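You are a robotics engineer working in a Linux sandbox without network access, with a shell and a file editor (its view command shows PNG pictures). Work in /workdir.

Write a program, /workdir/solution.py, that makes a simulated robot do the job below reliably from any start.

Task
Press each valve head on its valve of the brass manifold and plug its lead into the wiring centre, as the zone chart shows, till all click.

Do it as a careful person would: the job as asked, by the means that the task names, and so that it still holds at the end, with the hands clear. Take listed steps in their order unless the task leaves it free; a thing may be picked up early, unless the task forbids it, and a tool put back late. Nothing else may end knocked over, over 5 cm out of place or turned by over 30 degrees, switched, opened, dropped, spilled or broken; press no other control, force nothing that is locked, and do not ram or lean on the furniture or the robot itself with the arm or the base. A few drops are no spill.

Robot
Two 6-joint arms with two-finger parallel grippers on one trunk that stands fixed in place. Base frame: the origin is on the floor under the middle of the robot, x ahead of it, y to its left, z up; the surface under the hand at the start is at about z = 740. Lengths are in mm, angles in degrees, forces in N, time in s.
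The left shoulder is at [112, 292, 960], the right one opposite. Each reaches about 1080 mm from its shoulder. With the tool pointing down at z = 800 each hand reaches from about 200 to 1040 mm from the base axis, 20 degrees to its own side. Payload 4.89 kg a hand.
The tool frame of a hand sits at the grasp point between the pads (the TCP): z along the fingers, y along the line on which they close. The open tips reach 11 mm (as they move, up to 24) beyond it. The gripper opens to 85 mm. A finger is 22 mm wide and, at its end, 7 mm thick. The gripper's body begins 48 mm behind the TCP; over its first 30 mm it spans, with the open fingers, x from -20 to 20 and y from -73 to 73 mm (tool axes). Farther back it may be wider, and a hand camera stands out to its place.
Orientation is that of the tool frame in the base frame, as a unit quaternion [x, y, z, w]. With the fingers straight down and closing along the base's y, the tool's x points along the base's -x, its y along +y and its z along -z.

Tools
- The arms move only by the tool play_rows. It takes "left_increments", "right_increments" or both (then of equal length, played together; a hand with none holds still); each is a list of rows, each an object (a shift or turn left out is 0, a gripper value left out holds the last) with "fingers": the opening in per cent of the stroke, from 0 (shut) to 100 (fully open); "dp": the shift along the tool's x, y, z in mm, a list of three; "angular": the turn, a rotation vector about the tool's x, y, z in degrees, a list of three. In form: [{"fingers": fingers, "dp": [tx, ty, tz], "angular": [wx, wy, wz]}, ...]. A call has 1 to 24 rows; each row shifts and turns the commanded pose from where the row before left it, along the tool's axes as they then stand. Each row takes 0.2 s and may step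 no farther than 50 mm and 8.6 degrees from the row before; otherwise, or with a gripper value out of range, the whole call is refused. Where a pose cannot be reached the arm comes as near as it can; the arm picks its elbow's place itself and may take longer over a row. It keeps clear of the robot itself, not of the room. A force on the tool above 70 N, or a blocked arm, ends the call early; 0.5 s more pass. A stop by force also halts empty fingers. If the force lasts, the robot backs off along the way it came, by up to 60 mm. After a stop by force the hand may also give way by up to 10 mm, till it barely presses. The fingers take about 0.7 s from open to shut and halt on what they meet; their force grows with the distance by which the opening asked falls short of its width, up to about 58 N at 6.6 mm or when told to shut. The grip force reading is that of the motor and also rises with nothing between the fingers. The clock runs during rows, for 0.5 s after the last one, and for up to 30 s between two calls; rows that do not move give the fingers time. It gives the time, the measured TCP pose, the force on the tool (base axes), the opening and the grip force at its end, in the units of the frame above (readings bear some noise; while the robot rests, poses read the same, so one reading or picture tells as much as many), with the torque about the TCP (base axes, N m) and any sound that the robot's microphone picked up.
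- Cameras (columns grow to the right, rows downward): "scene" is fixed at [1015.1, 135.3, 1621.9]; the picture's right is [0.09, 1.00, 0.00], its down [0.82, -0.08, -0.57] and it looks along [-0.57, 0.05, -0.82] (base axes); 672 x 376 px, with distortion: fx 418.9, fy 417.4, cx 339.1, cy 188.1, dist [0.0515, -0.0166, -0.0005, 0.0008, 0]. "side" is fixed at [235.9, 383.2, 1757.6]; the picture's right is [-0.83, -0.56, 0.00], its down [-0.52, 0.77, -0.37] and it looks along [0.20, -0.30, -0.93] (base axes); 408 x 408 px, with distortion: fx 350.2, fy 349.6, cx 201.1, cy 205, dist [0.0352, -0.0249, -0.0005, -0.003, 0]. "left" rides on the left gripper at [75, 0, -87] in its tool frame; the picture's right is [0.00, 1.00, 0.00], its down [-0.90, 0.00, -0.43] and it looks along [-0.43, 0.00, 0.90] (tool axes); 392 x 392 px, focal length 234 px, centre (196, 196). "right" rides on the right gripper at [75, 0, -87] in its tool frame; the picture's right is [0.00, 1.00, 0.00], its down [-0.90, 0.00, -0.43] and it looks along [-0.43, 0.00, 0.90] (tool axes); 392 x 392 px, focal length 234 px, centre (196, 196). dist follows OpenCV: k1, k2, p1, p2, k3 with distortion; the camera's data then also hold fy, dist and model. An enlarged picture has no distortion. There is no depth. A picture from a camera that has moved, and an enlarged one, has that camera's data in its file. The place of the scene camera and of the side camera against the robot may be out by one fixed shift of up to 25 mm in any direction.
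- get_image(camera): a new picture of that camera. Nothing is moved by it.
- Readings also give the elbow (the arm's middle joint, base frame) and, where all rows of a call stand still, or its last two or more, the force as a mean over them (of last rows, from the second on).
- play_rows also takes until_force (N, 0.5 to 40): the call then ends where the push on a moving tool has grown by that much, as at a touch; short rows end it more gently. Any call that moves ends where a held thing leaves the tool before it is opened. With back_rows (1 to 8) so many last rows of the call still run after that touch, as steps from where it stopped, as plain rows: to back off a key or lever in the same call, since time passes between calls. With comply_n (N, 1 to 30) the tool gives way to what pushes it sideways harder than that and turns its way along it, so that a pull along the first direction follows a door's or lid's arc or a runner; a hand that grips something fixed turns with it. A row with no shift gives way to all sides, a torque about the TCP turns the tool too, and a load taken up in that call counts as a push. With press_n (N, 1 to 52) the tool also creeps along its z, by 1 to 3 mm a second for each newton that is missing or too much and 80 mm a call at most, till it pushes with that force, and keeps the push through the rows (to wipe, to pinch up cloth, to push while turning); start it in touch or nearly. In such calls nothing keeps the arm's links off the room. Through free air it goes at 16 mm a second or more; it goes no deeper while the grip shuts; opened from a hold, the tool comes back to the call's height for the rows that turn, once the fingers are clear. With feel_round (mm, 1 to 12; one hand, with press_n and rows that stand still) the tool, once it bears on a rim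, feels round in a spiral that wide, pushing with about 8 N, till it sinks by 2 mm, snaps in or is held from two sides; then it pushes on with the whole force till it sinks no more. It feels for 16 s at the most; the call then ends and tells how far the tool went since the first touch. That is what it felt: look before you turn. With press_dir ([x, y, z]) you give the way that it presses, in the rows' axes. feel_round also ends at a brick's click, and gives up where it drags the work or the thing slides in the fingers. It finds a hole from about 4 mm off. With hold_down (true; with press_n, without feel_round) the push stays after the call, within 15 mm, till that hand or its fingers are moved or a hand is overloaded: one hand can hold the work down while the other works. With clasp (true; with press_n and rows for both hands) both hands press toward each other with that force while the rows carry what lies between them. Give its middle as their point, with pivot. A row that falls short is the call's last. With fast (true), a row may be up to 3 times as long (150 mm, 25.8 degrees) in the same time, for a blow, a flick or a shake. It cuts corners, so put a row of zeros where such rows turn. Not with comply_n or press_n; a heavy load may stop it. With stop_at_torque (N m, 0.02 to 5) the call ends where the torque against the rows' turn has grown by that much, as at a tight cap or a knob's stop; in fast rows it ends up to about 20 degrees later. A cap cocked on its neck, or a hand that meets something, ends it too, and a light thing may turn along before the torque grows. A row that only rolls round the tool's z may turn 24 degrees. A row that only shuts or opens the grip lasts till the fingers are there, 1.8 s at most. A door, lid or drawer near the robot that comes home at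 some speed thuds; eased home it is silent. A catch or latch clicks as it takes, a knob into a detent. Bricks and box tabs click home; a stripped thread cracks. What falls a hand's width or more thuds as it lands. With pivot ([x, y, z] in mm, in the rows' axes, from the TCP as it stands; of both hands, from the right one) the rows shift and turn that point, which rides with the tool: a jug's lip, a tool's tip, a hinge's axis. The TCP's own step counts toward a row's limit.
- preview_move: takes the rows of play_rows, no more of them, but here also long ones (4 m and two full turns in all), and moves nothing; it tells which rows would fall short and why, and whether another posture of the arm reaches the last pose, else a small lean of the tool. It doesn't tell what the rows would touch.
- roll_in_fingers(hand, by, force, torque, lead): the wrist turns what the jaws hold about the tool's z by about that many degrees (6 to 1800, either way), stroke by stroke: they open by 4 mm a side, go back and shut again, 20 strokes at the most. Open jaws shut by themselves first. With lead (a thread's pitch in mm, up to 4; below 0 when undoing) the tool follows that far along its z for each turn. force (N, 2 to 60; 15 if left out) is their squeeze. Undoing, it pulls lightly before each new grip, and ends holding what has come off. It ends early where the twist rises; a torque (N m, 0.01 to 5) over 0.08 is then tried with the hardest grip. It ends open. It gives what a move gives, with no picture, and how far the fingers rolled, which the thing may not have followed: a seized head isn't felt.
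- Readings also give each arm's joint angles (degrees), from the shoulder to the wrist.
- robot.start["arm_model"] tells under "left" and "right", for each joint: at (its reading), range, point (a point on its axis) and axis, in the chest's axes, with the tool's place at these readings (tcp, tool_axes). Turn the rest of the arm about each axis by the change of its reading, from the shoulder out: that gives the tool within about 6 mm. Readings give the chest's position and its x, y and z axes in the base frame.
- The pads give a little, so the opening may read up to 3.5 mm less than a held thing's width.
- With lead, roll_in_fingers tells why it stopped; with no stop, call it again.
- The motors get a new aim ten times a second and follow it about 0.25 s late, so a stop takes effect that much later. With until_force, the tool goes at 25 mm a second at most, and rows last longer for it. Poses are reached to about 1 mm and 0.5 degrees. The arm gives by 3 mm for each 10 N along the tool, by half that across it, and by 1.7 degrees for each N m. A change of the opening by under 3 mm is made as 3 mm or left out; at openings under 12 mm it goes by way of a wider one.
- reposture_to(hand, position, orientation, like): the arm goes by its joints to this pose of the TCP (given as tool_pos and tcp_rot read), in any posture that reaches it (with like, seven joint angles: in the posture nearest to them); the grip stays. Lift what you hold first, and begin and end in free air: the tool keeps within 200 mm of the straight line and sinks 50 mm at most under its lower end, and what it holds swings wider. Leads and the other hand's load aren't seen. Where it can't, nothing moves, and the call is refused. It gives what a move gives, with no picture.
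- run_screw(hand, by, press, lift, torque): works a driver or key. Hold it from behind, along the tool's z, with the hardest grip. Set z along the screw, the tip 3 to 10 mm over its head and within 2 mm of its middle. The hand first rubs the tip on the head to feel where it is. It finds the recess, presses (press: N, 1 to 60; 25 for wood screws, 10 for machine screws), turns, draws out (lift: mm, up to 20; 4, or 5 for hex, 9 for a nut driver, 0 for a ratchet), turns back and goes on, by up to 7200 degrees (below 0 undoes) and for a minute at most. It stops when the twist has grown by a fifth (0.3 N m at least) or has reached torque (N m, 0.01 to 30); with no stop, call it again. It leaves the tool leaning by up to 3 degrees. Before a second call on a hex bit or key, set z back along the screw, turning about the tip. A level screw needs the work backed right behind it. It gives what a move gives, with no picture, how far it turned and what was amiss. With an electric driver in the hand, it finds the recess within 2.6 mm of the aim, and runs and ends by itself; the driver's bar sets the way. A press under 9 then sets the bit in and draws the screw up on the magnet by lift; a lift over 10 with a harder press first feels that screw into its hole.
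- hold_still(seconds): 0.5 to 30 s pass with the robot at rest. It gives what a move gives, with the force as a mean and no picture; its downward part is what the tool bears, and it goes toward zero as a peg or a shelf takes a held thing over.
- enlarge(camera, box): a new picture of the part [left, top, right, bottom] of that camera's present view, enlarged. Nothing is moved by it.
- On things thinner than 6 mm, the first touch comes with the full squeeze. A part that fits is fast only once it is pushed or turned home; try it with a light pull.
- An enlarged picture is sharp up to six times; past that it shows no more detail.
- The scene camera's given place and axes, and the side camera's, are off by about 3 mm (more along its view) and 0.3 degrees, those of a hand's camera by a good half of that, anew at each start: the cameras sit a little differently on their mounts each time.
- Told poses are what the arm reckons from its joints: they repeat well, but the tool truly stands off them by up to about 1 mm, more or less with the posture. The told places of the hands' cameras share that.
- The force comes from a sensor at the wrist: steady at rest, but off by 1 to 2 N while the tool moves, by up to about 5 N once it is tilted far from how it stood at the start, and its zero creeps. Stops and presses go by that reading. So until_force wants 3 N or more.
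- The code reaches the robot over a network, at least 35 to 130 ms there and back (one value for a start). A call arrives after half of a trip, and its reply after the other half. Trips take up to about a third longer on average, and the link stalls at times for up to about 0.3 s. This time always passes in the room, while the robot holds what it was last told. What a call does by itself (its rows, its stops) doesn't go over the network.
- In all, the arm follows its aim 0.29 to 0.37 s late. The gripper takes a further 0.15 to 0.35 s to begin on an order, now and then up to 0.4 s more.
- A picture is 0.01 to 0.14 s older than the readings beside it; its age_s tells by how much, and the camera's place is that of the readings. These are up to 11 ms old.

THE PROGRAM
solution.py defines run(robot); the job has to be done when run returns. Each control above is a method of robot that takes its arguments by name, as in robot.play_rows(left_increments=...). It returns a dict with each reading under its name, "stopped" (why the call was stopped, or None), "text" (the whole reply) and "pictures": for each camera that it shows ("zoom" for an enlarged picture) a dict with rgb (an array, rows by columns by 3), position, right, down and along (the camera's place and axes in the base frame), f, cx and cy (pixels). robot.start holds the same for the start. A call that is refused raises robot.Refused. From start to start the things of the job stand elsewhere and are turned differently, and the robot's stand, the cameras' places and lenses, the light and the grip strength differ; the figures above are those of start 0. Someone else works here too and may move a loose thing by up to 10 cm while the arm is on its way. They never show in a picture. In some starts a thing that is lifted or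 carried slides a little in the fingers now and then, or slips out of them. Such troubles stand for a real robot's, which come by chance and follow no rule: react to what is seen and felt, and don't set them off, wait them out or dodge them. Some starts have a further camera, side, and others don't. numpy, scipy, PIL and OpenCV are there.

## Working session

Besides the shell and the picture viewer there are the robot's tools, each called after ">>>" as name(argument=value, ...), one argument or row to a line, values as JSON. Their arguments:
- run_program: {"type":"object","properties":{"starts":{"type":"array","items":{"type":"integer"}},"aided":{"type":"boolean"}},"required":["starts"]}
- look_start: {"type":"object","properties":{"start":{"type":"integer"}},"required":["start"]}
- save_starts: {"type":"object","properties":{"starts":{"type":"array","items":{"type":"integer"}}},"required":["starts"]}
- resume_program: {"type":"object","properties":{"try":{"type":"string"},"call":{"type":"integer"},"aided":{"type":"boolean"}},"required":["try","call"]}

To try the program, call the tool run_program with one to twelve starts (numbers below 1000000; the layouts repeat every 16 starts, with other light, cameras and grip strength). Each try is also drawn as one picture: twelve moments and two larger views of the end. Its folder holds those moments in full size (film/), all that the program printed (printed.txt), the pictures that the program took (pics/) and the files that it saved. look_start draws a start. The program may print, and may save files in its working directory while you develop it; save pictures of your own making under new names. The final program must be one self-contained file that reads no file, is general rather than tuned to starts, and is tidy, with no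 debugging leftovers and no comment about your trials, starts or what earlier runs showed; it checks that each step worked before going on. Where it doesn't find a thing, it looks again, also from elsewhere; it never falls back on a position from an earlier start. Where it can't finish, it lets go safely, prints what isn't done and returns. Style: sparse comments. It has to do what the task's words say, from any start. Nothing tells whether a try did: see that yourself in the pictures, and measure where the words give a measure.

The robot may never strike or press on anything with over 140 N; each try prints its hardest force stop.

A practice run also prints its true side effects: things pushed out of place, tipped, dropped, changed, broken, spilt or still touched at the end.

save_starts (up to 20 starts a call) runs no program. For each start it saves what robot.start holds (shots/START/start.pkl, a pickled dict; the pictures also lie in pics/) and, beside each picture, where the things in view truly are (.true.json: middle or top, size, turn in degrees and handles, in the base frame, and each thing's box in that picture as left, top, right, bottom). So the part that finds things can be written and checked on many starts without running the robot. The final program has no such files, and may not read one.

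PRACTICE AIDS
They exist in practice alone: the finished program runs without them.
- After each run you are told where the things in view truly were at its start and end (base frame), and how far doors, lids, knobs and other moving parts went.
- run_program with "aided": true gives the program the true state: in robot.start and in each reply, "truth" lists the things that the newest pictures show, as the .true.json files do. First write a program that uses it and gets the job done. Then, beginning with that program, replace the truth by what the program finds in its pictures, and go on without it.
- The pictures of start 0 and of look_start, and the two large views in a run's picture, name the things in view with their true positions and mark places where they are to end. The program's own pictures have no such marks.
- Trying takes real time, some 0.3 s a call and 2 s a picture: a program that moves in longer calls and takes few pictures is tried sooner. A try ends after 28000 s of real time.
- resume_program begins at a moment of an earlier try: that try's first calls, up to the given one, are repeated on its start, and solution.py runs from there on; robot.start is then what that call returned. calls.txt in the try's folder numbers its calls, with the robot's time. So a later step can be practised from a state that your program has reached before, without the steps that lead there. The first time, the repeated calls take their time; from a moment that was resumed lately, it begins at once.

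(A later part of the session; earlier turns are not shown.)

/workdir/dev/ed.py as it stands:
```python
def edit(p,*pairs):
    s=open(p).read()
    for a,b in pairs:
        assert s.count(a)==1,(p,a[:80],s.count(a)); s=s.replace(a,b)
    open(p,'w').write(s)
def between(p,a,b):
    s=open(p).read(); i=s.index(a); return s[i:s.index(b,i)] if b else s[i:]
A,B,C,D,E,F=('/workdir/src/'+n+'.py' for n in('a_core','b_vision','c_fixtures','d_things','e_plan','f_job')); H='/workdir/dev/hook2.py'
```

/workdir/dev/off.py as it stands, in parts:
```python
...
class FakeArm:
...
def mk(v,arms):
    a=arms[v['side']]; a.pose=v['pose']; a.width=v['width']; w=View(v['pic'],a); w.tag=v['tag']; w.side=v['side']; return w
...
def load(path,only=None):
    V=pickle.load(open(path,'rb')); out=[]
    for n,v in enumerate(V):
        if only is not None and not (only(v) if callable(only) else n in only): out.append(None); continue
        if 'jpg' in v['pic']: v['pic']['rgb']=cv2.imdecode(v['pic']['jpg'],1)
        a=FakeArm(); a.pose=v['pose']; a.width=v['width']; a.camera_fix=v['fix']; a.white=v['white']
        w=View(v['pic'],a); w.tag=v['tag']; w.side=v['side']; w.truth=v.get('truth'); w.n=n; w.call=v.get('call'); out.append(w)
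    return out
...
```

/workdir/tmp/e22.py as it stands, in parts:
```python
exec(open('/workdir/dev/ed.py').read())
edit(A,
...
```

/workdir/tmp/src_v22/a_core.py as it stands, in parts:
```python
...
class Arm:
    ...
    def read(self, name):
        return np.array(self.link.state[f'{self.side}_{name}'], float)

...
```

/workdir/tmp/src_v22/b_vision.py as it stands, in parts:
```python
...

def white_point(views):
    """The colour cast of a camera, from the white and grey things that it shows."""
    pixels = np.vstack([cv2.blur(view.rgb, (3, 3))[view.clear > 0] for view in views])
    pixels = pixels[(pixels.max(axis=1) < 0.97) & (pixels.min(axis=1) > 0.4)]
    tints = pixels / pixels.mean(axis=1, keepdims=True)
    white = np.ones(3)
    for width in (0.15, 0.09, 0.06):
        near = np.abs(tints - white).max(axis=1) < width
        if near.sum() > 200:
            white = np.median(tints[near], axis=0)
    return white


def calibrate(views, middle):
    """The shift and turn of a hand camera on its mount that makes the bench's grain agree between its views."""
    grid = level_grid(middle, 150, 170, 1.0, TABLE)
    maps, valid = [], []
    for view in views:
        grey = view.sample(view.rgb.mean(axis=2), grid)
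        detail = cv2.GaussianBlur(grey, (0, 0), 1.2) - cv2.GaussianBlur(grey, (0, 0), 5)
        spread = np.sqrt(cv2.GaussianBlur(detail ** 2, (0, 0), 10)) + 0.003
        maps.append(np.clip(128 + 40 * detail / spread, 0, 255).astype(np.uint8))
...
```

View /workdir/tmp/a.png

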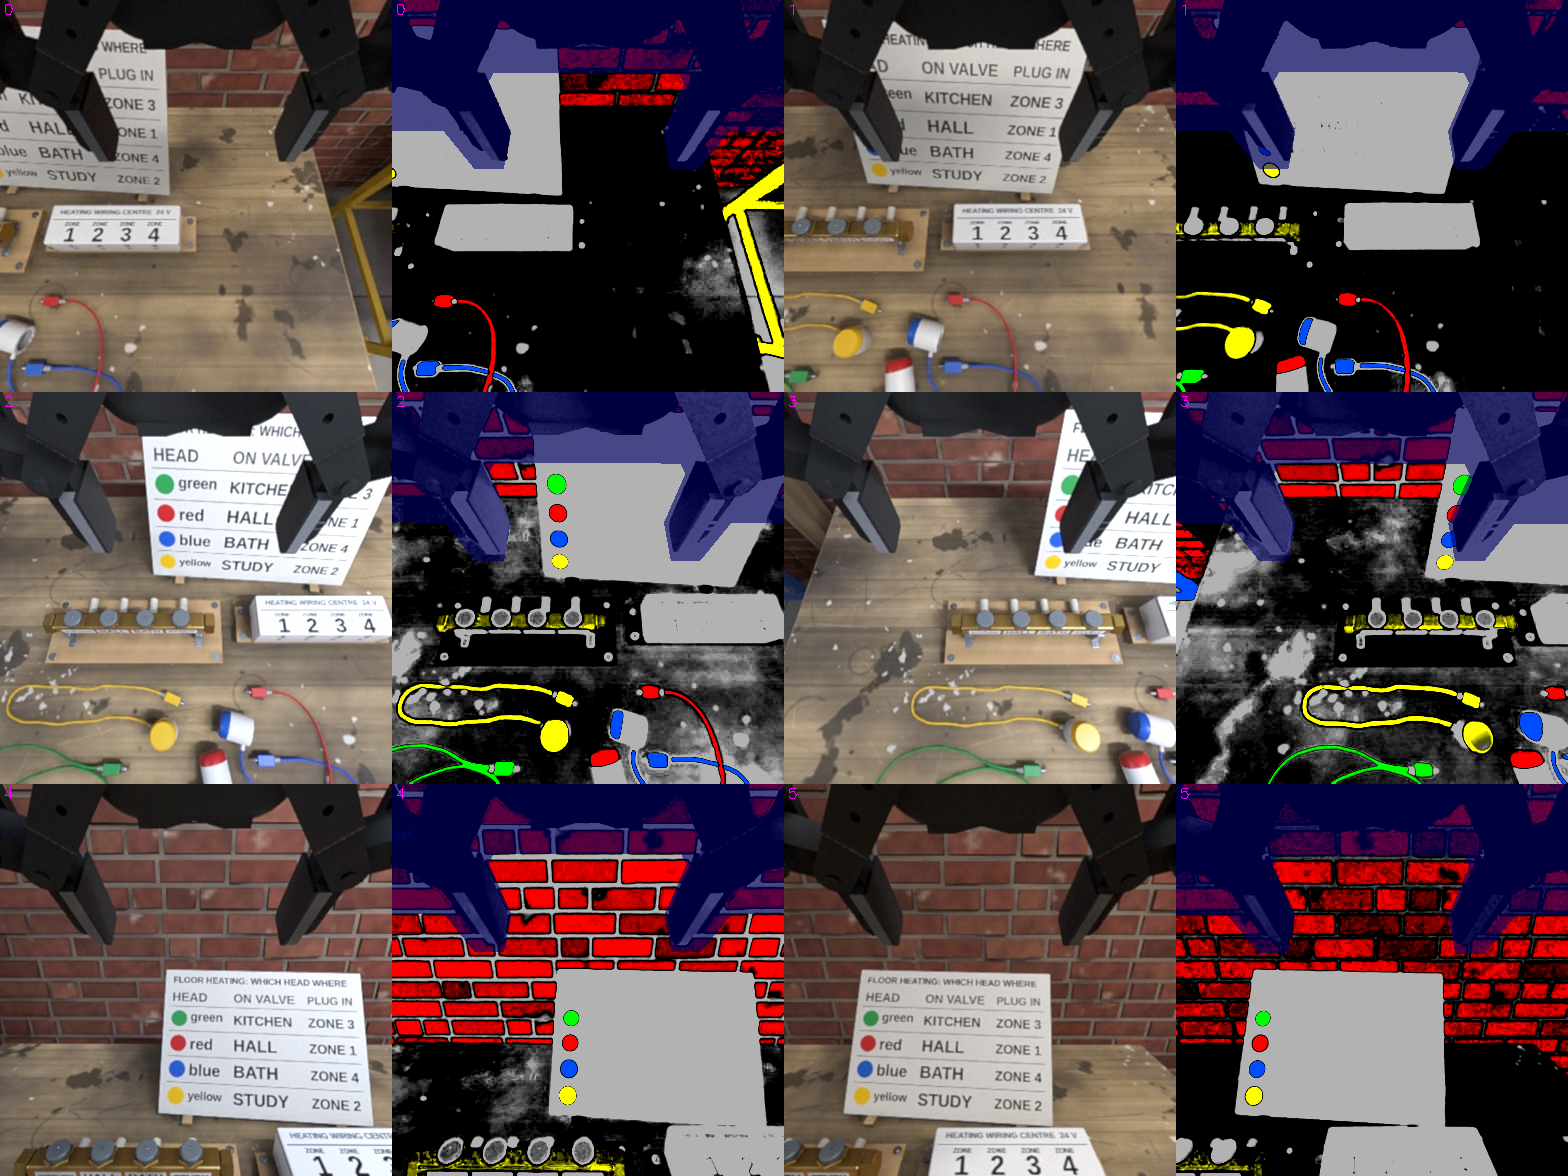

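```bash
cd /workdir; cat > tmp/wp.py <<'E'
exec(open('/workdir/dev/off.py').read())
import re
np.set_printoptions(precision=2)
out={}
for d in sorted(glob.glob('/workdir/runs/02[34]_*')+glob.glob('/workdir/runs/030_*')):
    try: V=load(d+'/views.pkl',range(6))[:6]
    except Exception as e: print(d,e); continue
    out[d]=[dict(pic=v.picture,side=v.side,pose=v.tool,width=v.opening,fix=np.zeros(6),white=v.arm.white,tag='') for v in V]
    for side in('left','right'):
        W=[v for v in V if v.side==side]
        cur=white_point(W); ah=white_point(W[-1:])
        v=W[-1]; px=cv2.blur(v.rgb,(3,3))[v.clear>0]; top=np.percentile(px.min(axis=1),95); br=px[px.min(axis=1)>0.85*top]
        ok=br[br.max(axis=1)<0.97]
        g=np.vstack([cv2.blur(w.rgb,(5,5))[cv2.erode((w.clear==0).astype('u1'),np.ones((31,31)))>0] for w in W]); g=g[g.max(axis=1)<.25]; g=np.median(g/g.mean(axis=1,keepdims=True),axis=0)
        print(d[-7:],side[0],cur,ah,np.median(ok/ok.mean(axis=1,keepdims=True),axis=0) if len(ok) else None,len(ok),'%.2f'%top,'grip',g)
pickle.dump(out,open('/workdir/tmp/first6.pkl','wb'))
E
python3 tmp/wp.py 2>&1 | cut -c1-130
```

```text
start59 l [1.02 1.02 0.96] [1.02 1.02 0.96] [1.02 1.02 0.96] 18245 0.74 grip [1.01 1.01 0.96]
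start59 r [1.03 1.02 0.95] [1.03 1.02 0.95] [1.03 1.02 0.95] 20538 0.86 grip [1.04 1.01 0.96]
start60 l [1.18 0.97 0.84] [1.2  0.97 0.83] [1.2  0.97 0.83] 9901 0.70 grip [1.27 0.94 0.79]
start60 r [1.   1.02 0.98] [1.   1.02 0.98] [1.   1.02 0.98] 24868 0.82 grip [0.99 1.02 1.  ]
start61 l [1.   1.01 1.  ] [0.99 1.01 1.  ] [0.99 1.01 1.  ] 26961 0.85 grip [0.98 1.   1.02]
start61 r [0.99 1.01 1.  ] [0.99 1.01 1.  ] [0.99 1.01 1.  ] 25067 0.92 grip [0.97 1.01 1.03]
start62 l [1.03 1.   0.97] [1.03 1.   0.97] [1.03 1.   0.97] 7755 0.93 grip [1.01 0.99 1.  ]
start62 r [1.02 1.01 0.97] [1.02 1.01 0.97] [1.02 1.01 0.97] 17815 0.89 grip [0.99 1.   1.01]
start64 l [1.03 1.01 0.96] [1.03 1.01 0.96] [1.03 1.01 0.96] 18926 0.90 grip [1.04 1.   0.96]
start64 r [1.   1.02 0.98] [1.   1.02 0.98] [1.   1.02 0.98] 18973 0.92 grip [0.98 1.01 1.01]
start65 l [1.03 1.01 0.96] [1.03 1.01 0.96] [1.03 1.01 0.96] 18423 0.80 grip [1.02 0.99 0.98]
start65 r [1.   1.01 0.99] [1.   1.01 0.99] [1.   1.01 0.99] 19605 0.79 grip [0.95 1.   1.05]
start67 l [1.03 1.01 0.96] [1.03 1.01 0.96] [1.02 1.01 0.96] 8595 0.95 grip [1.08 0.99 0.93]
start67 r [1.02 1.02 0.96] [1.02 1.02 0.96] [1.02 1.02 0.96] 19919 0.89 grip [1.08 1.   0.92]
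start68 l [1.02 1.   0.98] [1.01 1.   0.99] [1.01 1.   0.99] 4570 0.98 grip [1.05 0.98 0.97]
start68 r [1.03 1.01 0.96] [1.03 1.01 0.96] [1.03 1.01 0.96] 22488 0.89 grip [1.04 1.   0.96]
start69 l [1.02 1.   0.98] [1.02 1.   0.98] [1.02 1.   0.98] 19184 0.89 grip [1.01 0.99 1.  ]
start69 r [1. 1. 1.] [1.   1.   0.99] [1.   1.   0.99] 25984 0.86 grip [0.99 0.99 1.03]
start74 l [1.04 1.03 0.92] [1.05 1.03 0.92] [1.04 1.03 0.93] 33357 0.76 grip [1.06 1.02 0.91]
start74 r [1.05 1.02 0.93] [1.05 1.02 0.93] [1.05 1.02 0.93] 32588 0.85 grip [1.07 1.01 0.91]
start79 l [1.05 1.01 0.94] [1.05 1.01 0.94] [1.05 1.01 0.94] 17634 0.79 grip [1.08 0.99 0.94]
start79 r [1.03 1.01 0.95] [1.03 1.01 0.95] [1.03 1.02 0.95] 21025 0.79 grip [1.07 1.   0.94]
start83 l [1.03 1.01 0.96] [1.02 1.01 0.96] [1.02 1.01 0.96] 18170 0.77 grip [1.02 1.01 0.96]
start83 r [1.05 1.   0.95] [1.05 1.   0.95] [1.05 1.   0.95] 20636 0.73 grip [1.07 0.99 0.94]
start66 l [1.01 1.01 0.98] [1.01 1.01 0.98] [1.01 1.01 0.98] 17665 0.90 grip [0.99 1.   1.01]
start66 r [1.02 1.   0.98] [1.03 1.   0.97] [1.03 1.   0.97] 20687 0.81 grip [0.99 0.97 1.04]
start70 l [1.08 1.02 0.9 ] [1.08 1.02 0.9 ] [1.08 1.02 0.9 ] 9033 0.83 grip [1.1  1.01 0.89]
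start70 r [1.06 1.03 0.92] [1.05 1.03 0.92] [1.05 1.03 0.92] 8039 0.89 grip [1.07 1.02 0.91]
start71 l [1.03 1.   0.97] [1.03 1.   0.97] [1.03 1.   0.97] 13124 0.94 grip [1.02 0.99 0.99]
start71 r [1.03 1.01 0.97] [1.03 1.01 0.96] [1.03 1.01 0.96] 23934 0.86 grip [1.01 1.   0.99]
start72 l [1.03 1.01 0.96] [1.03 1.01 0.96] [1.03 1.01 0.96] 23830 0.83 grip [1.03 1.   0.97]
start72 r [1.06 1.   0.94] [1.06 1.   0.93] [1.06 1.   0.93] 9158 0.91 grip [1.07 0.98 0.95]
start73 l [1.03 1.02 0.95] [1.03 1.02 0.95] [1.03 1.02 0.95] 26834 0.87 grip [1.04 1.01 0.95]
start73 r [1.06 1.01 0.93] [1.06 1.01 0.93] [1.06 1.01 0.93] 26587 0.72 grip [1.1  0.99 0.92]
start75 l [1.03 1.01 0.96] [1.03 1.01 0.96] [1.03 1.01 0.96] 20184 0.73 grip [1.03 1.   0.98]
start75 r [1.07 1.   0.94] [1.07 1.   0.94] [1.07 1.   0.94] 20385 0.84 grip [1.07 0.98 0.96]
start76 l [1.   1.02 0.98] [1.   1.02 0.98] [1.   1.02 0.98] 21303 0.83 grip [0.97 1.01 1.02]
start76 r [1.   1.01 0.98] [1.01 1.02 0.98] [1.01 1.02 0.98] 24901 0.81 grip [0.98 1.01 1.02]
start77 l [1.05 1.01 0.94] [1.05 1.01 0.94] [1.04 1.01 0.94] 25442 0.64 grip [1.07 1.   0.93]
start77 r [1.03 1.02 0.94] [1.03 1.02 0.94] [1.03 1.02 0.94] 26618 0.86 grip [1.05 1.01 0.94]
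start78 l [1.01 1.01 0.98] [1.01 1.01 0.98] [1.01 1.01 0.98] 17959 0.82 grip [0.99 1.   1.01]
start78 r [0.99 1.02 0.99] [1.   1.02 0.99] [1.   1.02 0.99] 18112 0.92 grip [0.96 1.01 1.03]
start80 l [1.06 1.01 0.92] [1.06 1.01 0.92] [1.06 1.01 0.92] 22964 0.81 grip [1.1 1.  0.9]
start80 r [1.07 1.02 0.91] [1.07 1.02 0.91] [1.07 1.02 0.91] 17401 0.84 grip [1.1  1.01 0.89]
start84 l [1.04 1.01 0.95] [1.04 1.01 0.95] [1.04 1.01 0.95] 23940 0.79 grip [1.05 1.   0.96]
start84 r [1.06 1.   0.94] [1.06 1.   0.94] [1.06 1.   0.94] 24343 0.84 grip [1.07 0.99 0.95]
start99 l [1.   1.01 1.  ] [0.99 1.   1.  ] [0.99 1.   1.  ] 6020 1.00 grip [0.96 1.01 1.03]
start99 r [0.99 1.01 0.99] [0.99 1.01 0.99] [0.99 1.01 0.99] 17467 0.94 grip [0.98 1.01 1.01]
start81 l [1.03 1.01 0.96] [1.03 1.01 0.96] [1.03 1.01 0.96] 19359 0.75 grip [1.03 1.   0.97]
start81 r [1.02 1.01 0.97] [1.02 1.01 0.97] [1.02 1.01 0.97] 19802 0.81 grip [1.   1.   0.99]
start82 l [1.03 1.02 0.95] [1.03 1.02 0.95] [1.03 1.02 0.95] 21113 0.80 grip [1.01 1.01 0.97]
start82 r [1.03 1.01 0.96] [1.03 1.02 0.95] [1.03 1.02 0.95] 20905 0.84 grip [1.   1.01 0.98]
start84 l [1.04 1.01 0.95] [1.04 1.01 0.95] [1.04 1.01 0.95] 23875 0.79 grip [1.05 1.   0.96]
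start84 r [1.06 1.   0.94] [1.06 1.   0.94] [1.06 1.   0.94] 25012 0.78 grip [1.07 0.99 0.95]
start85 l [1.02 1.02 0.96] [1.02 1.02 0.96] [1.02 1.02 0.96] 12461 0.94 grip [1.04 1.02 0.95]
start85 r [1.03 1.01 0.96] [1.03 1.01 0.96] [1.03 1.01 0.96] 16957 0.94 grip [1.03 1.01 0.97]
start86 l [1.02 1.01 0.97] [1.03 1.01 0.96] [1.02 1.01 0.96] 19101 0.83 grip [1. 1. 1.]
start86 r [1.09 1.   0.91] [1.09 1.   0.9 ] [1.08 1.   0.91] 5769 0.88 grip [1.1  0.98 0.93]
start87 l [1.04 1.02 0.94] [1.04 1.02 0.95] [1.04 1.02 0.94] 10653 0.91 grip [1.06 1.01 0.94]
start87 r [1.04 1.02 0.94] [1.04 1.02 0.94] [1.04 1.02 0.94] 20660 0.85 grip [1.06 1.01 0.94]
start88 l [1.02 1.01 0.97] [1.02 1.01 0.97] [1.02 1.01 0.97] 24000 0.75 grip [1.01 1.   0.98]
start88 r [1.   1.01 0.99] [1.   1.01 0.99] [1.   1.01 0.98] 22765 0.80 grip [0.98 1.01 1.02]
start89 l [1.12 1.01 0.86] [0.97 0.99 1.03] [0.97 0.99 1.03] 18079 0.92 grip [0.94 0.98 1.08]
start89 r [1.02 1.   0.98] [1.02 1.   0.98] [1.02 1.   0.98] 26681 0.81 grip [1.02 0.99 0.99]
start90 l [1.01 1.02 0.97] [1.   1.02 0.97] [1.   1.02 0.97] 29373 0.93 grip [1.   1.01 0.97]
start90 r [1.03 1.02 0.95] [1.04 1.02 0.94] [1.04 1.02 0.94] 25615 0.86 grip [1.06 1.01 0.94]
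start91 l [1.05 1.   0.95] [1.05 1.   0.95] [1.05 1.   0.95] 19995 0.77 grip [1.07 0.98 0.95]
start91 r [1.01 1.01 0.97] [1.01 1.01 0.97] [1.01 1.01 0.97] 20235 0.84 grip [1.   1.01 0.99]
start92 l [1.02 1.   0.98] [1.02 1.   0.98] [1.02 1.   0.98] 17726 0.93 grip [1.   0.98 1.01]
start92 r [1.02 1.   0.98] [1.02 1.   0.98] [1.02 1.   0.97] 18043 0.93 grip [0.99 0.98 1.02]
start93 l [0.99 1.02 0.99] [0.99 1.02 0.99] [0.99 1.02 0.99] 25405 0.87 grip [0.96 1.01 1.03]
start93 r [0.99 1.   1.  ] [0.99 1.01 1.  ] [0.99 1.01 1.  ] 16359 0.98 grip [0.95 0.99 1.06]
```

```bash
cd /workdir; python3 - <<'E'
exec(open('/workdir/dev/ed.py').read())
edit(B,(between(B,"def white_point","def calibrate"),'''def white_point(views):
    """The colour cast of a camera: roughly from the gripper's dark grey, then from the white things that it shows."""
    pixels = np.vstack([cv2.blur(view.rgb, (5, 5)).reshape(-1, 3) for view in views]) + 1e-3
    clear = np.concatenate([view.clear.ravel() for view in views]) > 0
    tints, least, most = pixels / pixels.mean(axis=1, keepdims=True), pixels.min(axis=1), pixels.max(axis=1)
    white = np.median(tints[~clear & (most < np.median(most[~clear]))], axis=0)
    white, tints = (3 * white + 1) / 4, tints[clear & (most < 0.97) & (least > 0.4)]
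    for width in (0.07, 0.05, 0.04):
        near = np.abs(tints - white).max(axis=1) < width
        if near.sum() > 1000:
            white = np.median(tints[near], axis=0)
    return white


'''))
E
cat > tmp/wp2.py <<'E'
exec(open('/workdir/dev/off.py').read())
np.set_printoptions(precision=2)
D=pickle.load(open('/workdir/tmp/first6.pkl','rb'))
for d,L in D.items():
    arms={k:FakeArm() for k in('left','right')}
    for side in arms:
        W=[mk(v,arms) for v in L if v['side']==side]; w=white_point(W); old=[v['white'] for v in L if v['side']==side][0]
        v=W[-1]; px=cv2.blur(v.rgb,(3,3))[v.clear>0]; top=np.percentile(px.min(axis=1),95); br=px[px.min(axis=1)>0.85*top]; ok=br[br.max(axis=1)<0.97]; ref=np.median(ok/ok.mean(axis=1,keepdims=True),axis=0)
        if abs(w-ref).max()>0.01 or d.endswith('89') or d.endswith('60'): print(d[-7:],side,w,ref)
E
python3 tmp/wp2.py; grep -h "^press\|^=====\|^inspect\|crossed" runs/030_start8[56]/log.txt | cut -c1-100 | grep -A1 "plug\|inspect" | grep -v "^--"; tail -n3 runs/030_start8[56]/log.txt | grep calls
```

```text
start60 left [1.18 0.97 0.84] [1.2  0.97 0.83]
start60 right [1.   1.02 0.98] [1.   1.02 0.98]
start89 left [0.97 0.99 1.03] [0.97 0.99 1.03]
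start89 right [1.02 1.   0.98] [1.02 1.   0.98]
======== @423 v86 plug red
press @459 v91 1 off [-0.2 -0.4  0.1] F [-25.3   4.2   4.8] 
======== @478 v95 plug yellow
press @541 v105 1 off [0.1 0.  0.4] F [-25.1   4.7   4.3] 
======== @561 v109 plug blue
socket_crossed @583 v114 YES 
======== @604 v118 plug blue
======== @667 v136 plug blue
press @736 v152 1 off [-0.1 -0.1 -0.1] F [-24.3   7.7   1.5] 
======== @755 v156 plug green
press @793 v161 1 off [-2.  -0.6  0.7] F [-32.7   7.6   6.8] 
inspect @815 v165 fitted 8 
======== @97 v30 head green
======== @527 v108 plug red
press @589 v118 1 off [-0.9 -1.4 -0. ] F [-30.5   2.9   6.1] 
======== @607 v122 plug yellow
press @644 v127 1 off [ 0.  -0.3 -0. ] F [-25.9  -4.4   5.3] 
======== @662 v131 plug blue
press @694 v136 0 off [-7.4  0.1  0.3] F [-25.5  -1.6   4.1] 
======== @726 v141 plug green
press @760 v146 1 off [-1.9 -1.   0.5] F [-21.9   3.6   1.9] 
inspect @780 v150 fitted 7 
======== @794 v154 plug red
press @828 v161 0 off [ 7.8 -1.3  2.7] F [-42.7   5.5   4.2] 
inspect @849 v165 fitted 8 
calls 816 views 165
calls 850 views 165
```

```bash
cd /workdir && ls && wc -l src/*.py && ls runs 2>/dev/null | tail -5
```

```text
__pycache__
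dev
mk.sh
pics
runs
shots
solution.py
src
start0
tmp
   449 src/a_core.py
   337 src/b_vision.py
   279 src/c_fixtures.py
   189 src/d_things.py
   296 src/e_plan.py
   419 src/f_job.py
  1969 total
030_start89
030_start90
030_start91
030_start92
030_start93
```

```bash
cd /workdir && cat src/f_job.py
```

```text
# ---------------------------------------------------------------- handling

class Errand:
    """Carries out one plan: grasps the thing, carries it, and fits it or sets it down."""

    def __init__(self, plan, planner, claimed, failures, afresh):
        self.plan, self.planner, self.claimed, self.failures, self.afresh = plan, planner, claimed, failures, afresh
        self.arm, self.thing, self.hold, self.view, self.sprang_back = plan.arm, plan.thing, None, None, False

    def run(self):
        if self.plan.purpose == 'tow':
            return self.tow()
        try:
            self.pick()
            if self.plan.purpose == 'fit':
                self.fit()
            else:
                self.set_down(self.plan.goal)
        except Exception:
            self.back_out()
            raise

    def look(self, p):
        self.arm.play([{}])
        self.view = self.arm.look(p, 120 if self.thing.kind == 'head' else 85)
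        return self.view

    def check_place(self):
        thing, view = self.thing, self.look(self.thing.p)
        sight = np.linspace(view.place, thing.p + unit(view.place - thing.p) * 30, 20)
        if clearance(sight[None], 8, self.planner.bench.obstacles)[0] < 0:
            return
        p, R = thing.p, thing.R
        for shape, stride in zip(SHAPES[thing.kind], (3, 1)):
            evidence = Evidence([view], shape, thing.colour, thing.p, self.claimed)
            p, R, _ = evidence.climb(p, R, [X, Y], [Z / 25], stride, stride / 8)
        aside = np.linalg.norm(cross(p - thing.p, unit(p - view.place)))
        elsewhere = aside > 4 or np.linalg.norm(p - thing.p) > 12 or R[:, 2] @ thing.axis < 0.95
        if evidence.match(thing.p, thing.R) < (evidence.match(p, R) - 0.1 if elsewhere else -1) or evidence.match(p, R) < 0:
            raise Setback(f'the {thing.name} is no longer where it was')

    def pick(self):
        arm, thing, (p, R) = self.arm, self.thing, self.plan.grasp
        arm.travel(p - R[:, 2] * HOVER, R, opening=self.plan.opening)
        self.check_place()
        arm.move((p, R), step=5, until_force=6)
        if np.linalg.norm(arm.pose[0] - p) > 2.5:
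            raise Setback(f'something is in the way of the {thing.name}')
        arm.grip(0)
        if not self.gripping():
            raise Setback(f'the fingers did not close cleanly on the {thing.name}')
        self.hold = within(arm.pose, (thing.p, thing.R))[0] * [1, 0, 1], R.T @ thing.R

    def tow(self):
        arm, (p, R) = self.arm, self.plan.grasp
        arm.travel(p + Z * HOVER, R, opening=self.plan.opening)
        try:
            if arm.move((p + Z * 5, R), step=10, until_force=6):
                raise Setback(f'something is in the way of the {self.thing.colour} lead')
            if arm.move((p - Z * 4, R), step=2, until_force=3):
                arm.move((arm.pose[0] + Z * 0.5, R))
            arm.grip(0)
            if self.planner.hanging:
                arm.move(self.planner.hoist(p, R), step=20, until_force=10)
            way = self.planner.way(arm, (Z * finger_reach(0), np.eye(3)), 0, self.plan.goal, 0)
            arm.move(*way, step=20, until_force=10)
        finally:
            self.let_go()

    def gripping(self):
        return abs(self.arm.width - self.plan.width + 0.3) < 2.2

    def sight_hold(self, p, R):
        """The shift and the turn about the line of the fingers that a picture shows the held thing to have made."""
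        kind, view, pivot = self.thing.kind, self.look(p), self.arm.pose[1][:, 1]
        ray = unit(p - view.place)
        shifts, spins = [cross(pivot, ray), pivot / 2], [pivot / 14]
        if kind == 'head':
            shifts.append(2 * ray)
        elif self.plan.width == PLUG_WIDTH:
            R = frame(R[:, 2], cross(pivot, R[:, 2]))
        coloured = Evidence([view], SHAPES[kind][0], self.thing.colour, p, self.claimed)
        fits = [(p, R), coloured.climb(p, R, shifts, spins, 4, 0.5)]
        for blur, stride in ((3.0, 1.0), (1.3, 0.4)):
            edges = Edges(view, kind, blur)
            fits = [edges.climb(*fit[:2], shifts, spins, stride, 0.1) for fit in fits]
        seen, turned, contrast = fits[1] if fits[1][2] > fits[0][2] + 0.02 else fits[0]
        if coloured.match(seen, turned, ['own']) < -0.3:
            contrast = 0.0
        return seen - p - pivot * ((seen - p) @ pivot), angle_about(pivot, R[:, 2], turned[:, 2]), contrast

    def check_hold(self):
        """Looks whether the thing has slid in the fingers, and takes that into account."""
        if not self.gripping():
            raise Setback(f'the {self.thing.name} slipped')
        place, axes = self.arm.pose
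        p, R = place + axes @ self.hold[0], axes @ self.hold[1]
        shift, angle, contrast = self.sight_hold(p, R)
        if contrast < 0.5:
            return
        if np.linalg.norm(shift) > 2 or abs(angle) > 4.5:
            self.hold = within(self.arm.pose, (p + shift, turn(axes[:, 1], angle) @ R))
        if self.thing.kind == 'plug' and self.plan.purpose == 'fit' and (np.linalg.norm(shift) > 5 or abs(angle) > 25):
            raise Setback(f'the {self.thing.name} has slid too far in the fingers')

    def pose_for(self, thing_pose, offset):
        p, R = holding(self.hold, thing_pose)
        return p + offset, R

    def carry(self, goal, height=40):
        arm = self.arm
        for pose in self.planner.way(arm, self.hold, self.plan.width, goal, height):
            if np.linalg.norm(pose[0] - arm.aim[0]) > 1 or angle_between(pose[1], arm.aim[1]) > 1:
                # The force reading drifts as the tool tilts, so only a level carry can be guarded closely.
                self.draw(pose, 11 if pose[1][:, 2] @ arm.aim[1][:, 2] > 0.9 else 18)
        if np.linalg.norm(arm.pose[0] - goal[0]) > 5:
            raise Setback('the arm fell short')

    def draw(self, pose, guard):
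        if self.arm.move(pose, step=20, until_force=guard):
            raise Snag(f'the {self.thing.name} is held back') if self.gripping() else Setback(f'the {self.thing.name} slipped')

    def has_room(self, thing_pose):
        return np.isfinite(self.planner.hand_costs([self.pose_for(thing_pose, 0)], self.plan.width, least=-1)[0])

    def set_down(self, thing_pose):
        self.carry(self.pose_for(thing_pose, Z * 30), (40, 120, 40, 190)[self.failures % 4])
        planned = self.hold
        self.check_hold()
        if not self.has_room(thing_pose):
            self.hold = planned
        self.arm.reach(self.pose_for(thing_pose, Z * 30))
        self.arm.move(self.pose_for(thing_pose, -Z * 5), step=3, until_force=4)
        self.let_go()

    def let_go(self):
        arm, self.hold = self.arm, None
        arm.grip(max(arm.width, self.plan.width) + RELEASE)
        arm.withdraw()

    def socket_crossed(self):
        """Whether the last picture shows another lead between the held plug and its socket."""
        socket, axes = self.planner.bench.sockets[self.thing.colour], self.planner.bench.box[1]
        face = socket + np.mgrid[0:1, -8:9, -14:7].reshape(3, -1).T @ axes.T
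        foreign = sum(self.view.shades[colour] for colour in COLOURS if colour != self.thing.colour)
        return self.view.sample(foreign * self.view.clear, face[None]).mean() > 0.07

    def fit(self):
        # A head is lifted till its lead hangs clear below it, and a plug passes over the other leads.
        arm, home = self.arm, self.plan.goal
        if self.thing.kind == 'head':
            way, travel = -Z, VALVE_TOP - VALVE_SEAT
            height = 40 if self.planner.tethered else (240, 150, 240, 190)[self.failures % 4]
            staging, most = Z * (travel + 14) - self.planner.bench.manifold[1][:, 0] * 90, 55
        else:
            way, travel = home[1][:, 2], PIN_LENGTH
            height = (120, 120, 40, 190)[self.failures % 4]
            staging, most = -way * (travel + 22), (38 if self.failures < 3 else 55)
        if self.planner.seated:
            if not self.afresh:
                self.press(self.pose_for(home, 0)[0], way, 42)
                return self.ease_off(way)
            arm.shift(-way * (travel + 18), step=3)
        if self.afresh and self.thing.kind == 'head' and not self.planner.tethered:
            for pose in self.planner.dangling(arm, arm.aim, self.pose_for(home, staging)):
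                self.draw(pose, 11)
            height = 240
        self.carry(self.pose_for(home, staging), height)
        for feeling in (False, True, True):
            self.check_hold()
            if self.thing.kind == 'plug' and self.failures < 3 and self.socket_crossed():
                raise Setback(f'a lead lies between the {self.thing.name} and its socket')
            if not self.has_room(home):
                raise Setback(f'the {self.thing.name} has slid too far in the fingers')
            self.draw(self.pose_for(home, -way * (travel + 14)), 11)
            for gap in (7, 3.5):
                arm.move(self.pose_for(home, -way * (travel + gap)), step=3, until_force=6)
            if (feeling and self.feel(way)) or self.press(self.pose_for(home, 0)[0], way, most):
                return self.ease_off(way)
            arm.move((arm.pose[0] - way * (travel + 14), arm.aim[1]), step=8)
        raise Jam(f'the {self.thing.name} does not go home')

    def feel(self, way):
        """Feels round for the opening; true if the thing clicked in."""
        arm, heard = self.arm, len(self.arm.link.sounds)
        arm.play([{}] * 3, press_n=35, feel_round=7, press_dir=(arm.pose[1].T @ way).tolist())
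        arm.aim = arm.pose
        return arm.link.heard(heard, 'snap', 'click')

    def press(self, home, way, most):
        """Pushes on in small steps till the thing sits firm or bears on the rim; true if it has clicked."""
        arm = self.arm
        heard, rest, touch = len(arm.link.sounds), arm.force, None
        for _ in range(30):
            push, short = (rest - arm.force) @ way, (home - arm.pose[0]) @ way
            clicked = arm.link.heard(heard, 'snap', 'click')
            if push > (20 if clicked else most) or short < -7 or not self.gripping():
                break
            if touch is None and push > 5:
                touch = push, short
            if push > 20 and short > 4 and touch[1] - short < 0.06 * (push - touch[0]):
                break
            arm.shift(way * 1.8, loaded=True)
        return arm.link.heard(heard, 'snap', 'click')

    def ease_off(self, way):
        (p, R), heard = self.arm.pose, len(self.arm.link.sounds)
        self.arm.move((p + way * 1.5, R), loaded=True)
        self.let_go()
        self.sprang_back = self.arm.link.latched(heard) < 0

    def back_out(self):
        """After a setback, leaves the thing on the bench and the hand above it."""
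        arm = self.arm
        if self.hold is not None and arm.width > self.plan.width - 6:
            p, R = self.plan.grasp
            if self.planner.seated:
                p = p - X * 110 - Z * (self.thing.hull()[:, 2].min() - TABLE)
            try:
                self.carry((p + Z * 30, R))
            except Setback:
                pass
            arm.move((at_height(arm.aim[0], p[2] - 6), arm.aim[1]), step=5, until_force=5)
        self.let_go()


class Job:
    def __init__(self, link):
        self.link, self.bench = link, Bench(link)
        self.things, self.leads, self.covered = {}, {}, {}
        # What is done, what is in place but not to be trusted, what has to come off first, and what was found loose.
        self.fitted, self.doubtful, self.afresh, self.faulty = set(), set(), set(), set()
        self.rounds, self.failures, self.trouble = Counter(), Counter(), Counter()
        self.tried, self.missed, self.inspected, self.unheard = [], [], 0, 0

    def claims(self, without=None):
        return self.bench.claims + sum((thing.claims() for key, thing in self.things.items() if key != without), [])

    def find(self, views, key, middle, half, near=None):
        claimed = self.claims(key)
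        thing = find_thing(views, *key, middle, half, claimed, near)
        if thing is None and key[0] == 'head':
            return find_upturned(views, *key, middle, half, claimed, near)
        return thing

    def survey(self, back=0, aside=0, up=0):
        """Finds the things that are not fitted yet."""
        middle = self.bench.middle
        views = self.link.scan([middle + Y * (y + aside) for y in (330, 110, -110, -330)], 20 + back, 440 + up, lean=-10)
        self.things = {key: self.things[key] for key in self.fitted | self.doubtful}
        searches = [('head', find_thing), ('head', find_upturned), ('plug', find_thing)]
        for (kind, search), colour in itertools.product(searches, COLOURS):
            if (kind, colour) not in self.things:
                thing = search(views, kind, colour, middle, SEARCH_HALF, self.claims())
                if thing is not None and not self.disproved(thing):
                    self.things[kind, colour], self.covered[kind, colour] = thing, cover(views, thing)
        self.leads = leads_from_above(views, middle, self.claims())
        guesses = {key: self.lead_end(key) for key in self.pending() if key not in self.things}
        self.things.update({key: thing for key, thing in guesses.items() if thing is not None})

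    def disproved(self, thing):
        """Whether closer looks have lately found nothing where a survey shows this thing."""
        misses = sum(missed.name == thing.name and np.linalg.norm(missed.p - thing.p) < 30 for missed in self.missed)
        return misses >= (1 if thing.match < 0.55 else 2)

    def planner(self, key):
        others = [thing for other, thing in self.things.items() if other != key]
        return Planner(self.bench, self.things[key], others, self.leads, self.tried)

    def lead_end(self, key):
        """Where the lead of a thing that is not to be seen ends or leaves the bench, or None."""
        points = self.leads[key[1]]
        points = points[points[:, 0] < self.bench.spots[:, 0].max()]
        partner = self.things.get(('plug' if key[0] == 'head' else 'head', key[1]))
        if partner is None or len(points) < 20:
            return None
        along = along_lead(points, at_height(partner.p, TABLE))
        at_edge = (abs(points[:, 0] - self.bench.edge) < 8) & (self.rounds[key] % 3 < 2)
        return Thing(*key, points[np.argmax(np.where(along < 900, along, 0) + 900 * at_edge * (at_edge.sum() > 3))] + Z * 5, np.eye(3), match=0.0)

    def study(self, key, arm):
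        """Looks at a thing from close by; gives an errand that this arm can do with it, or None."""
        near, guessed = self.things[key].p, not self.things[key].match
        viewpoints = self.planner(key).viewpoints(arm, self.failures[key])
        if not viewpoints:
            return None
        awkward, close, wide = guessed or self.failures[key], [], []
        for viewpoint in viewpoints:
            close.append(self.link.use(arm).peer(near, *viewpoint, span=190))
            wide.append(arm.look() if awkward else close[-1])
        thing = self.things[key] if key in self.doubtful else self.find(close, key, near, (70, 70), near)
        if thing is None and not guessed:
            self.missed.append(self.things[key])
            raise Setback(f'the {self.things[key].name} is not where it was')
        self.things[key] = thing or Thing(*key, near, np.eye(3), match=0.0)
        planner, leads = self.planner(key), leads_about(wide, near, 180 if awkward else 90, self.claims())
        plan = next(filter(planner.feasible, planner.plans([arm], leads)[:12]), None)
        return plan and Errand(plan, planner, self.claims(key), self.failures[key], key in self.afresh)

    def install(self, key):
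        for step in range(4):
            plans = self.planner(key).plans(self.link.arms, {})
            varied = step == 0 and self.failures[key] % 3 == 2
            wanted = plans[0].arm if plans and not varied else self.link.on_side(self.things[key].p)
            errand = self.study(key, wanted) or self.study(key, self.link.other(wanted))
            if errand is None:
                raise Setback(f'there is no room to grasp the {self.things[key].name}')
            self.tried.append(errand.plan)
            self.doubtful.discard(key)
            errand.run()
            self.missed.clear()
            if errand.plan.purpose == 'tow':
                return
            self.things[key] = Thing(*key, *errand.plan.goal)
            if errand.sprang_back:
                self.doubtful.add(key)
                raise Jam(f'the {self.things[key].name} sprang back')
            if errand.plan.purpose == 'fit':
                self.afresh.discard(key)
                return self.fitted.add(key)
        raise Setback(f'the {self.things[key].name} does not come to rest as it should')

    def pending(self):
        """What is to be done next. The heads go first, since a lead that is fast at both ends traps what lies under it."""
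        for kind in ('head', 'plug'):
            keys = [(kind, colour) for colour in COLOURS if (kind, colour) not in self.fitted and self.rounds[kind, colour] < 24]
            if keys:
                break
        return keys

    def turn_of(self, key):
        """What could fall goes first. Near sockets go before far ones, but a lead that will be taut comes last."""
        thing, bench, span = self.things[key], self.bench, self.bench.span(key[1])
        if thing.kind == 'head':
            order = span / 2 - 600 * ramp(thing.p[0] - bench.edge, 75, 45)
        else:
            order = 2 * np.linalg.norm(bench.sockets[thing.colour] - bench.manifold[0]) + 12 * max(span - 410, 0)
            order -= 400 * bool(thing.match) * ramp(thing.p[0] - bench.edge, 50, 25)
        return order + 800 * self.covered.get(key, 0) + 25 * (self.failures[key] + self.rounds[key]) + 300 * (not thing.match)

    def inspect(self):
        """Looks at all that was fitted, and takes off the list what is not in its place."""
        self.inspected = len(self.link.sounds)
        for kind, arm, outward, play in (('plug', self.link.right, -1, 2.0), ('head', self.link.left, 1, 3.0)):
            keys = [key for key in self.fitted if key[0] == kind]
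            if keys:
                middle = np.mean([self.things[key].p for key in keys], axis=0)
                views = [self.link.use(arm).peer(middle, 140, 230, aside, lean=8, span=300) for aside in (-50, 50)]
                for key in keys:
                    thing = self.things[key]
                    evidence = Evidence(views, SHAPES[kind][1], key[1], thing.p, self.claims(key))
                    seen = evidence.climb(thing.p, thing.R, [thing.axis], [], 2, 0.2)[0]
                    if (seen - thing.p) @ thing.axis * outward > play or evidence.match(seen, thing.R, ['own']) < 0.15:
                        self.fitted.remove(key)
                        self.failures[key] += 1
                        (self.afresh if key in self.faulty else self.faulty).add(key)
        # A head that has come loose can sit just as low as a fast one, so an unexplained sound has them all pressed again.
        if self.link.latched() + self.unheard < len(self.fitted):
            self.unheard = len(self.fitted) - self.link.latched()
            self.doubtful |= {key for key in self.fitted if key[0] == 'head'}
            self.fitted -= self.doubtful

    def work(self):
        while True:
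            try:
                if not self.pending() or self.link.heard(self.inspected, 'pop'):
                    self.inspect()
                    if not self.pending():
                        return
                self.survey(*VIEWPOINTS[self.failures.total() % len(VIEWPOINTS)])
                key = min((key for key in self.pending() if key in self.things), key=self.turn_of, default=None)
            except Exception as setback:
                print('Looking again:', setback)
                key = None
            if key is None:
                if not self.pending():
                    return
                for key in self.pending():
                    self.note(key, Setback(f'the {key[1]} {key[0]} is not to be seen'))
                continue
            try:
                self.install(key)
                self.note(key)
            except Exception as setback:
                self.note(key, setback)

    def note(self, key, setback=None):
        """Counts a round. If a plug keeps giving trouble, its head comes off again so that the lead can hang free."""
        kind, colour = key
        self.rounds[key] += 1
        if setback is not None:
            print('Trying again:', setback)
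            self.failures[key] += 1
        if isinstance(setback, Jam):
            self.afresh.add(key)
        if kind == 'plug' and key not in self.fitted:
            self.trouble[colour] += 4 if isinstance(setback, Snag) else 1
            if self.trouble[colour] >= 8 and ('head', colour) in self.fitted:
                self.trouble[colour] = 0
                self.fitted.remove(('head', colour))
                self.doubtful.add(('head', colour))
                self.afresh.add(('head', colour))


def run(robot):
    link, left_to_do = Link(robot), 'all of it'
    try:
        job = Job(link)
        job.work()
        left_to_do = ', '.join(f'the {colour} {kind}' for kind in ('head', 'plug') for colour in COLOURS
                               if (kind, colour) not in job.fitted)
    except Exception as setback:
        print('Giving up:', setback)
    for arm in link.arms:
        try:
            arm.park()
        except Setback:
            print(f'The {arm.side} arm could not be parked.')
    print(f'Not done: {left_to_do}.' if left_to_do else 'All heads and plugs have clicked home.')
```

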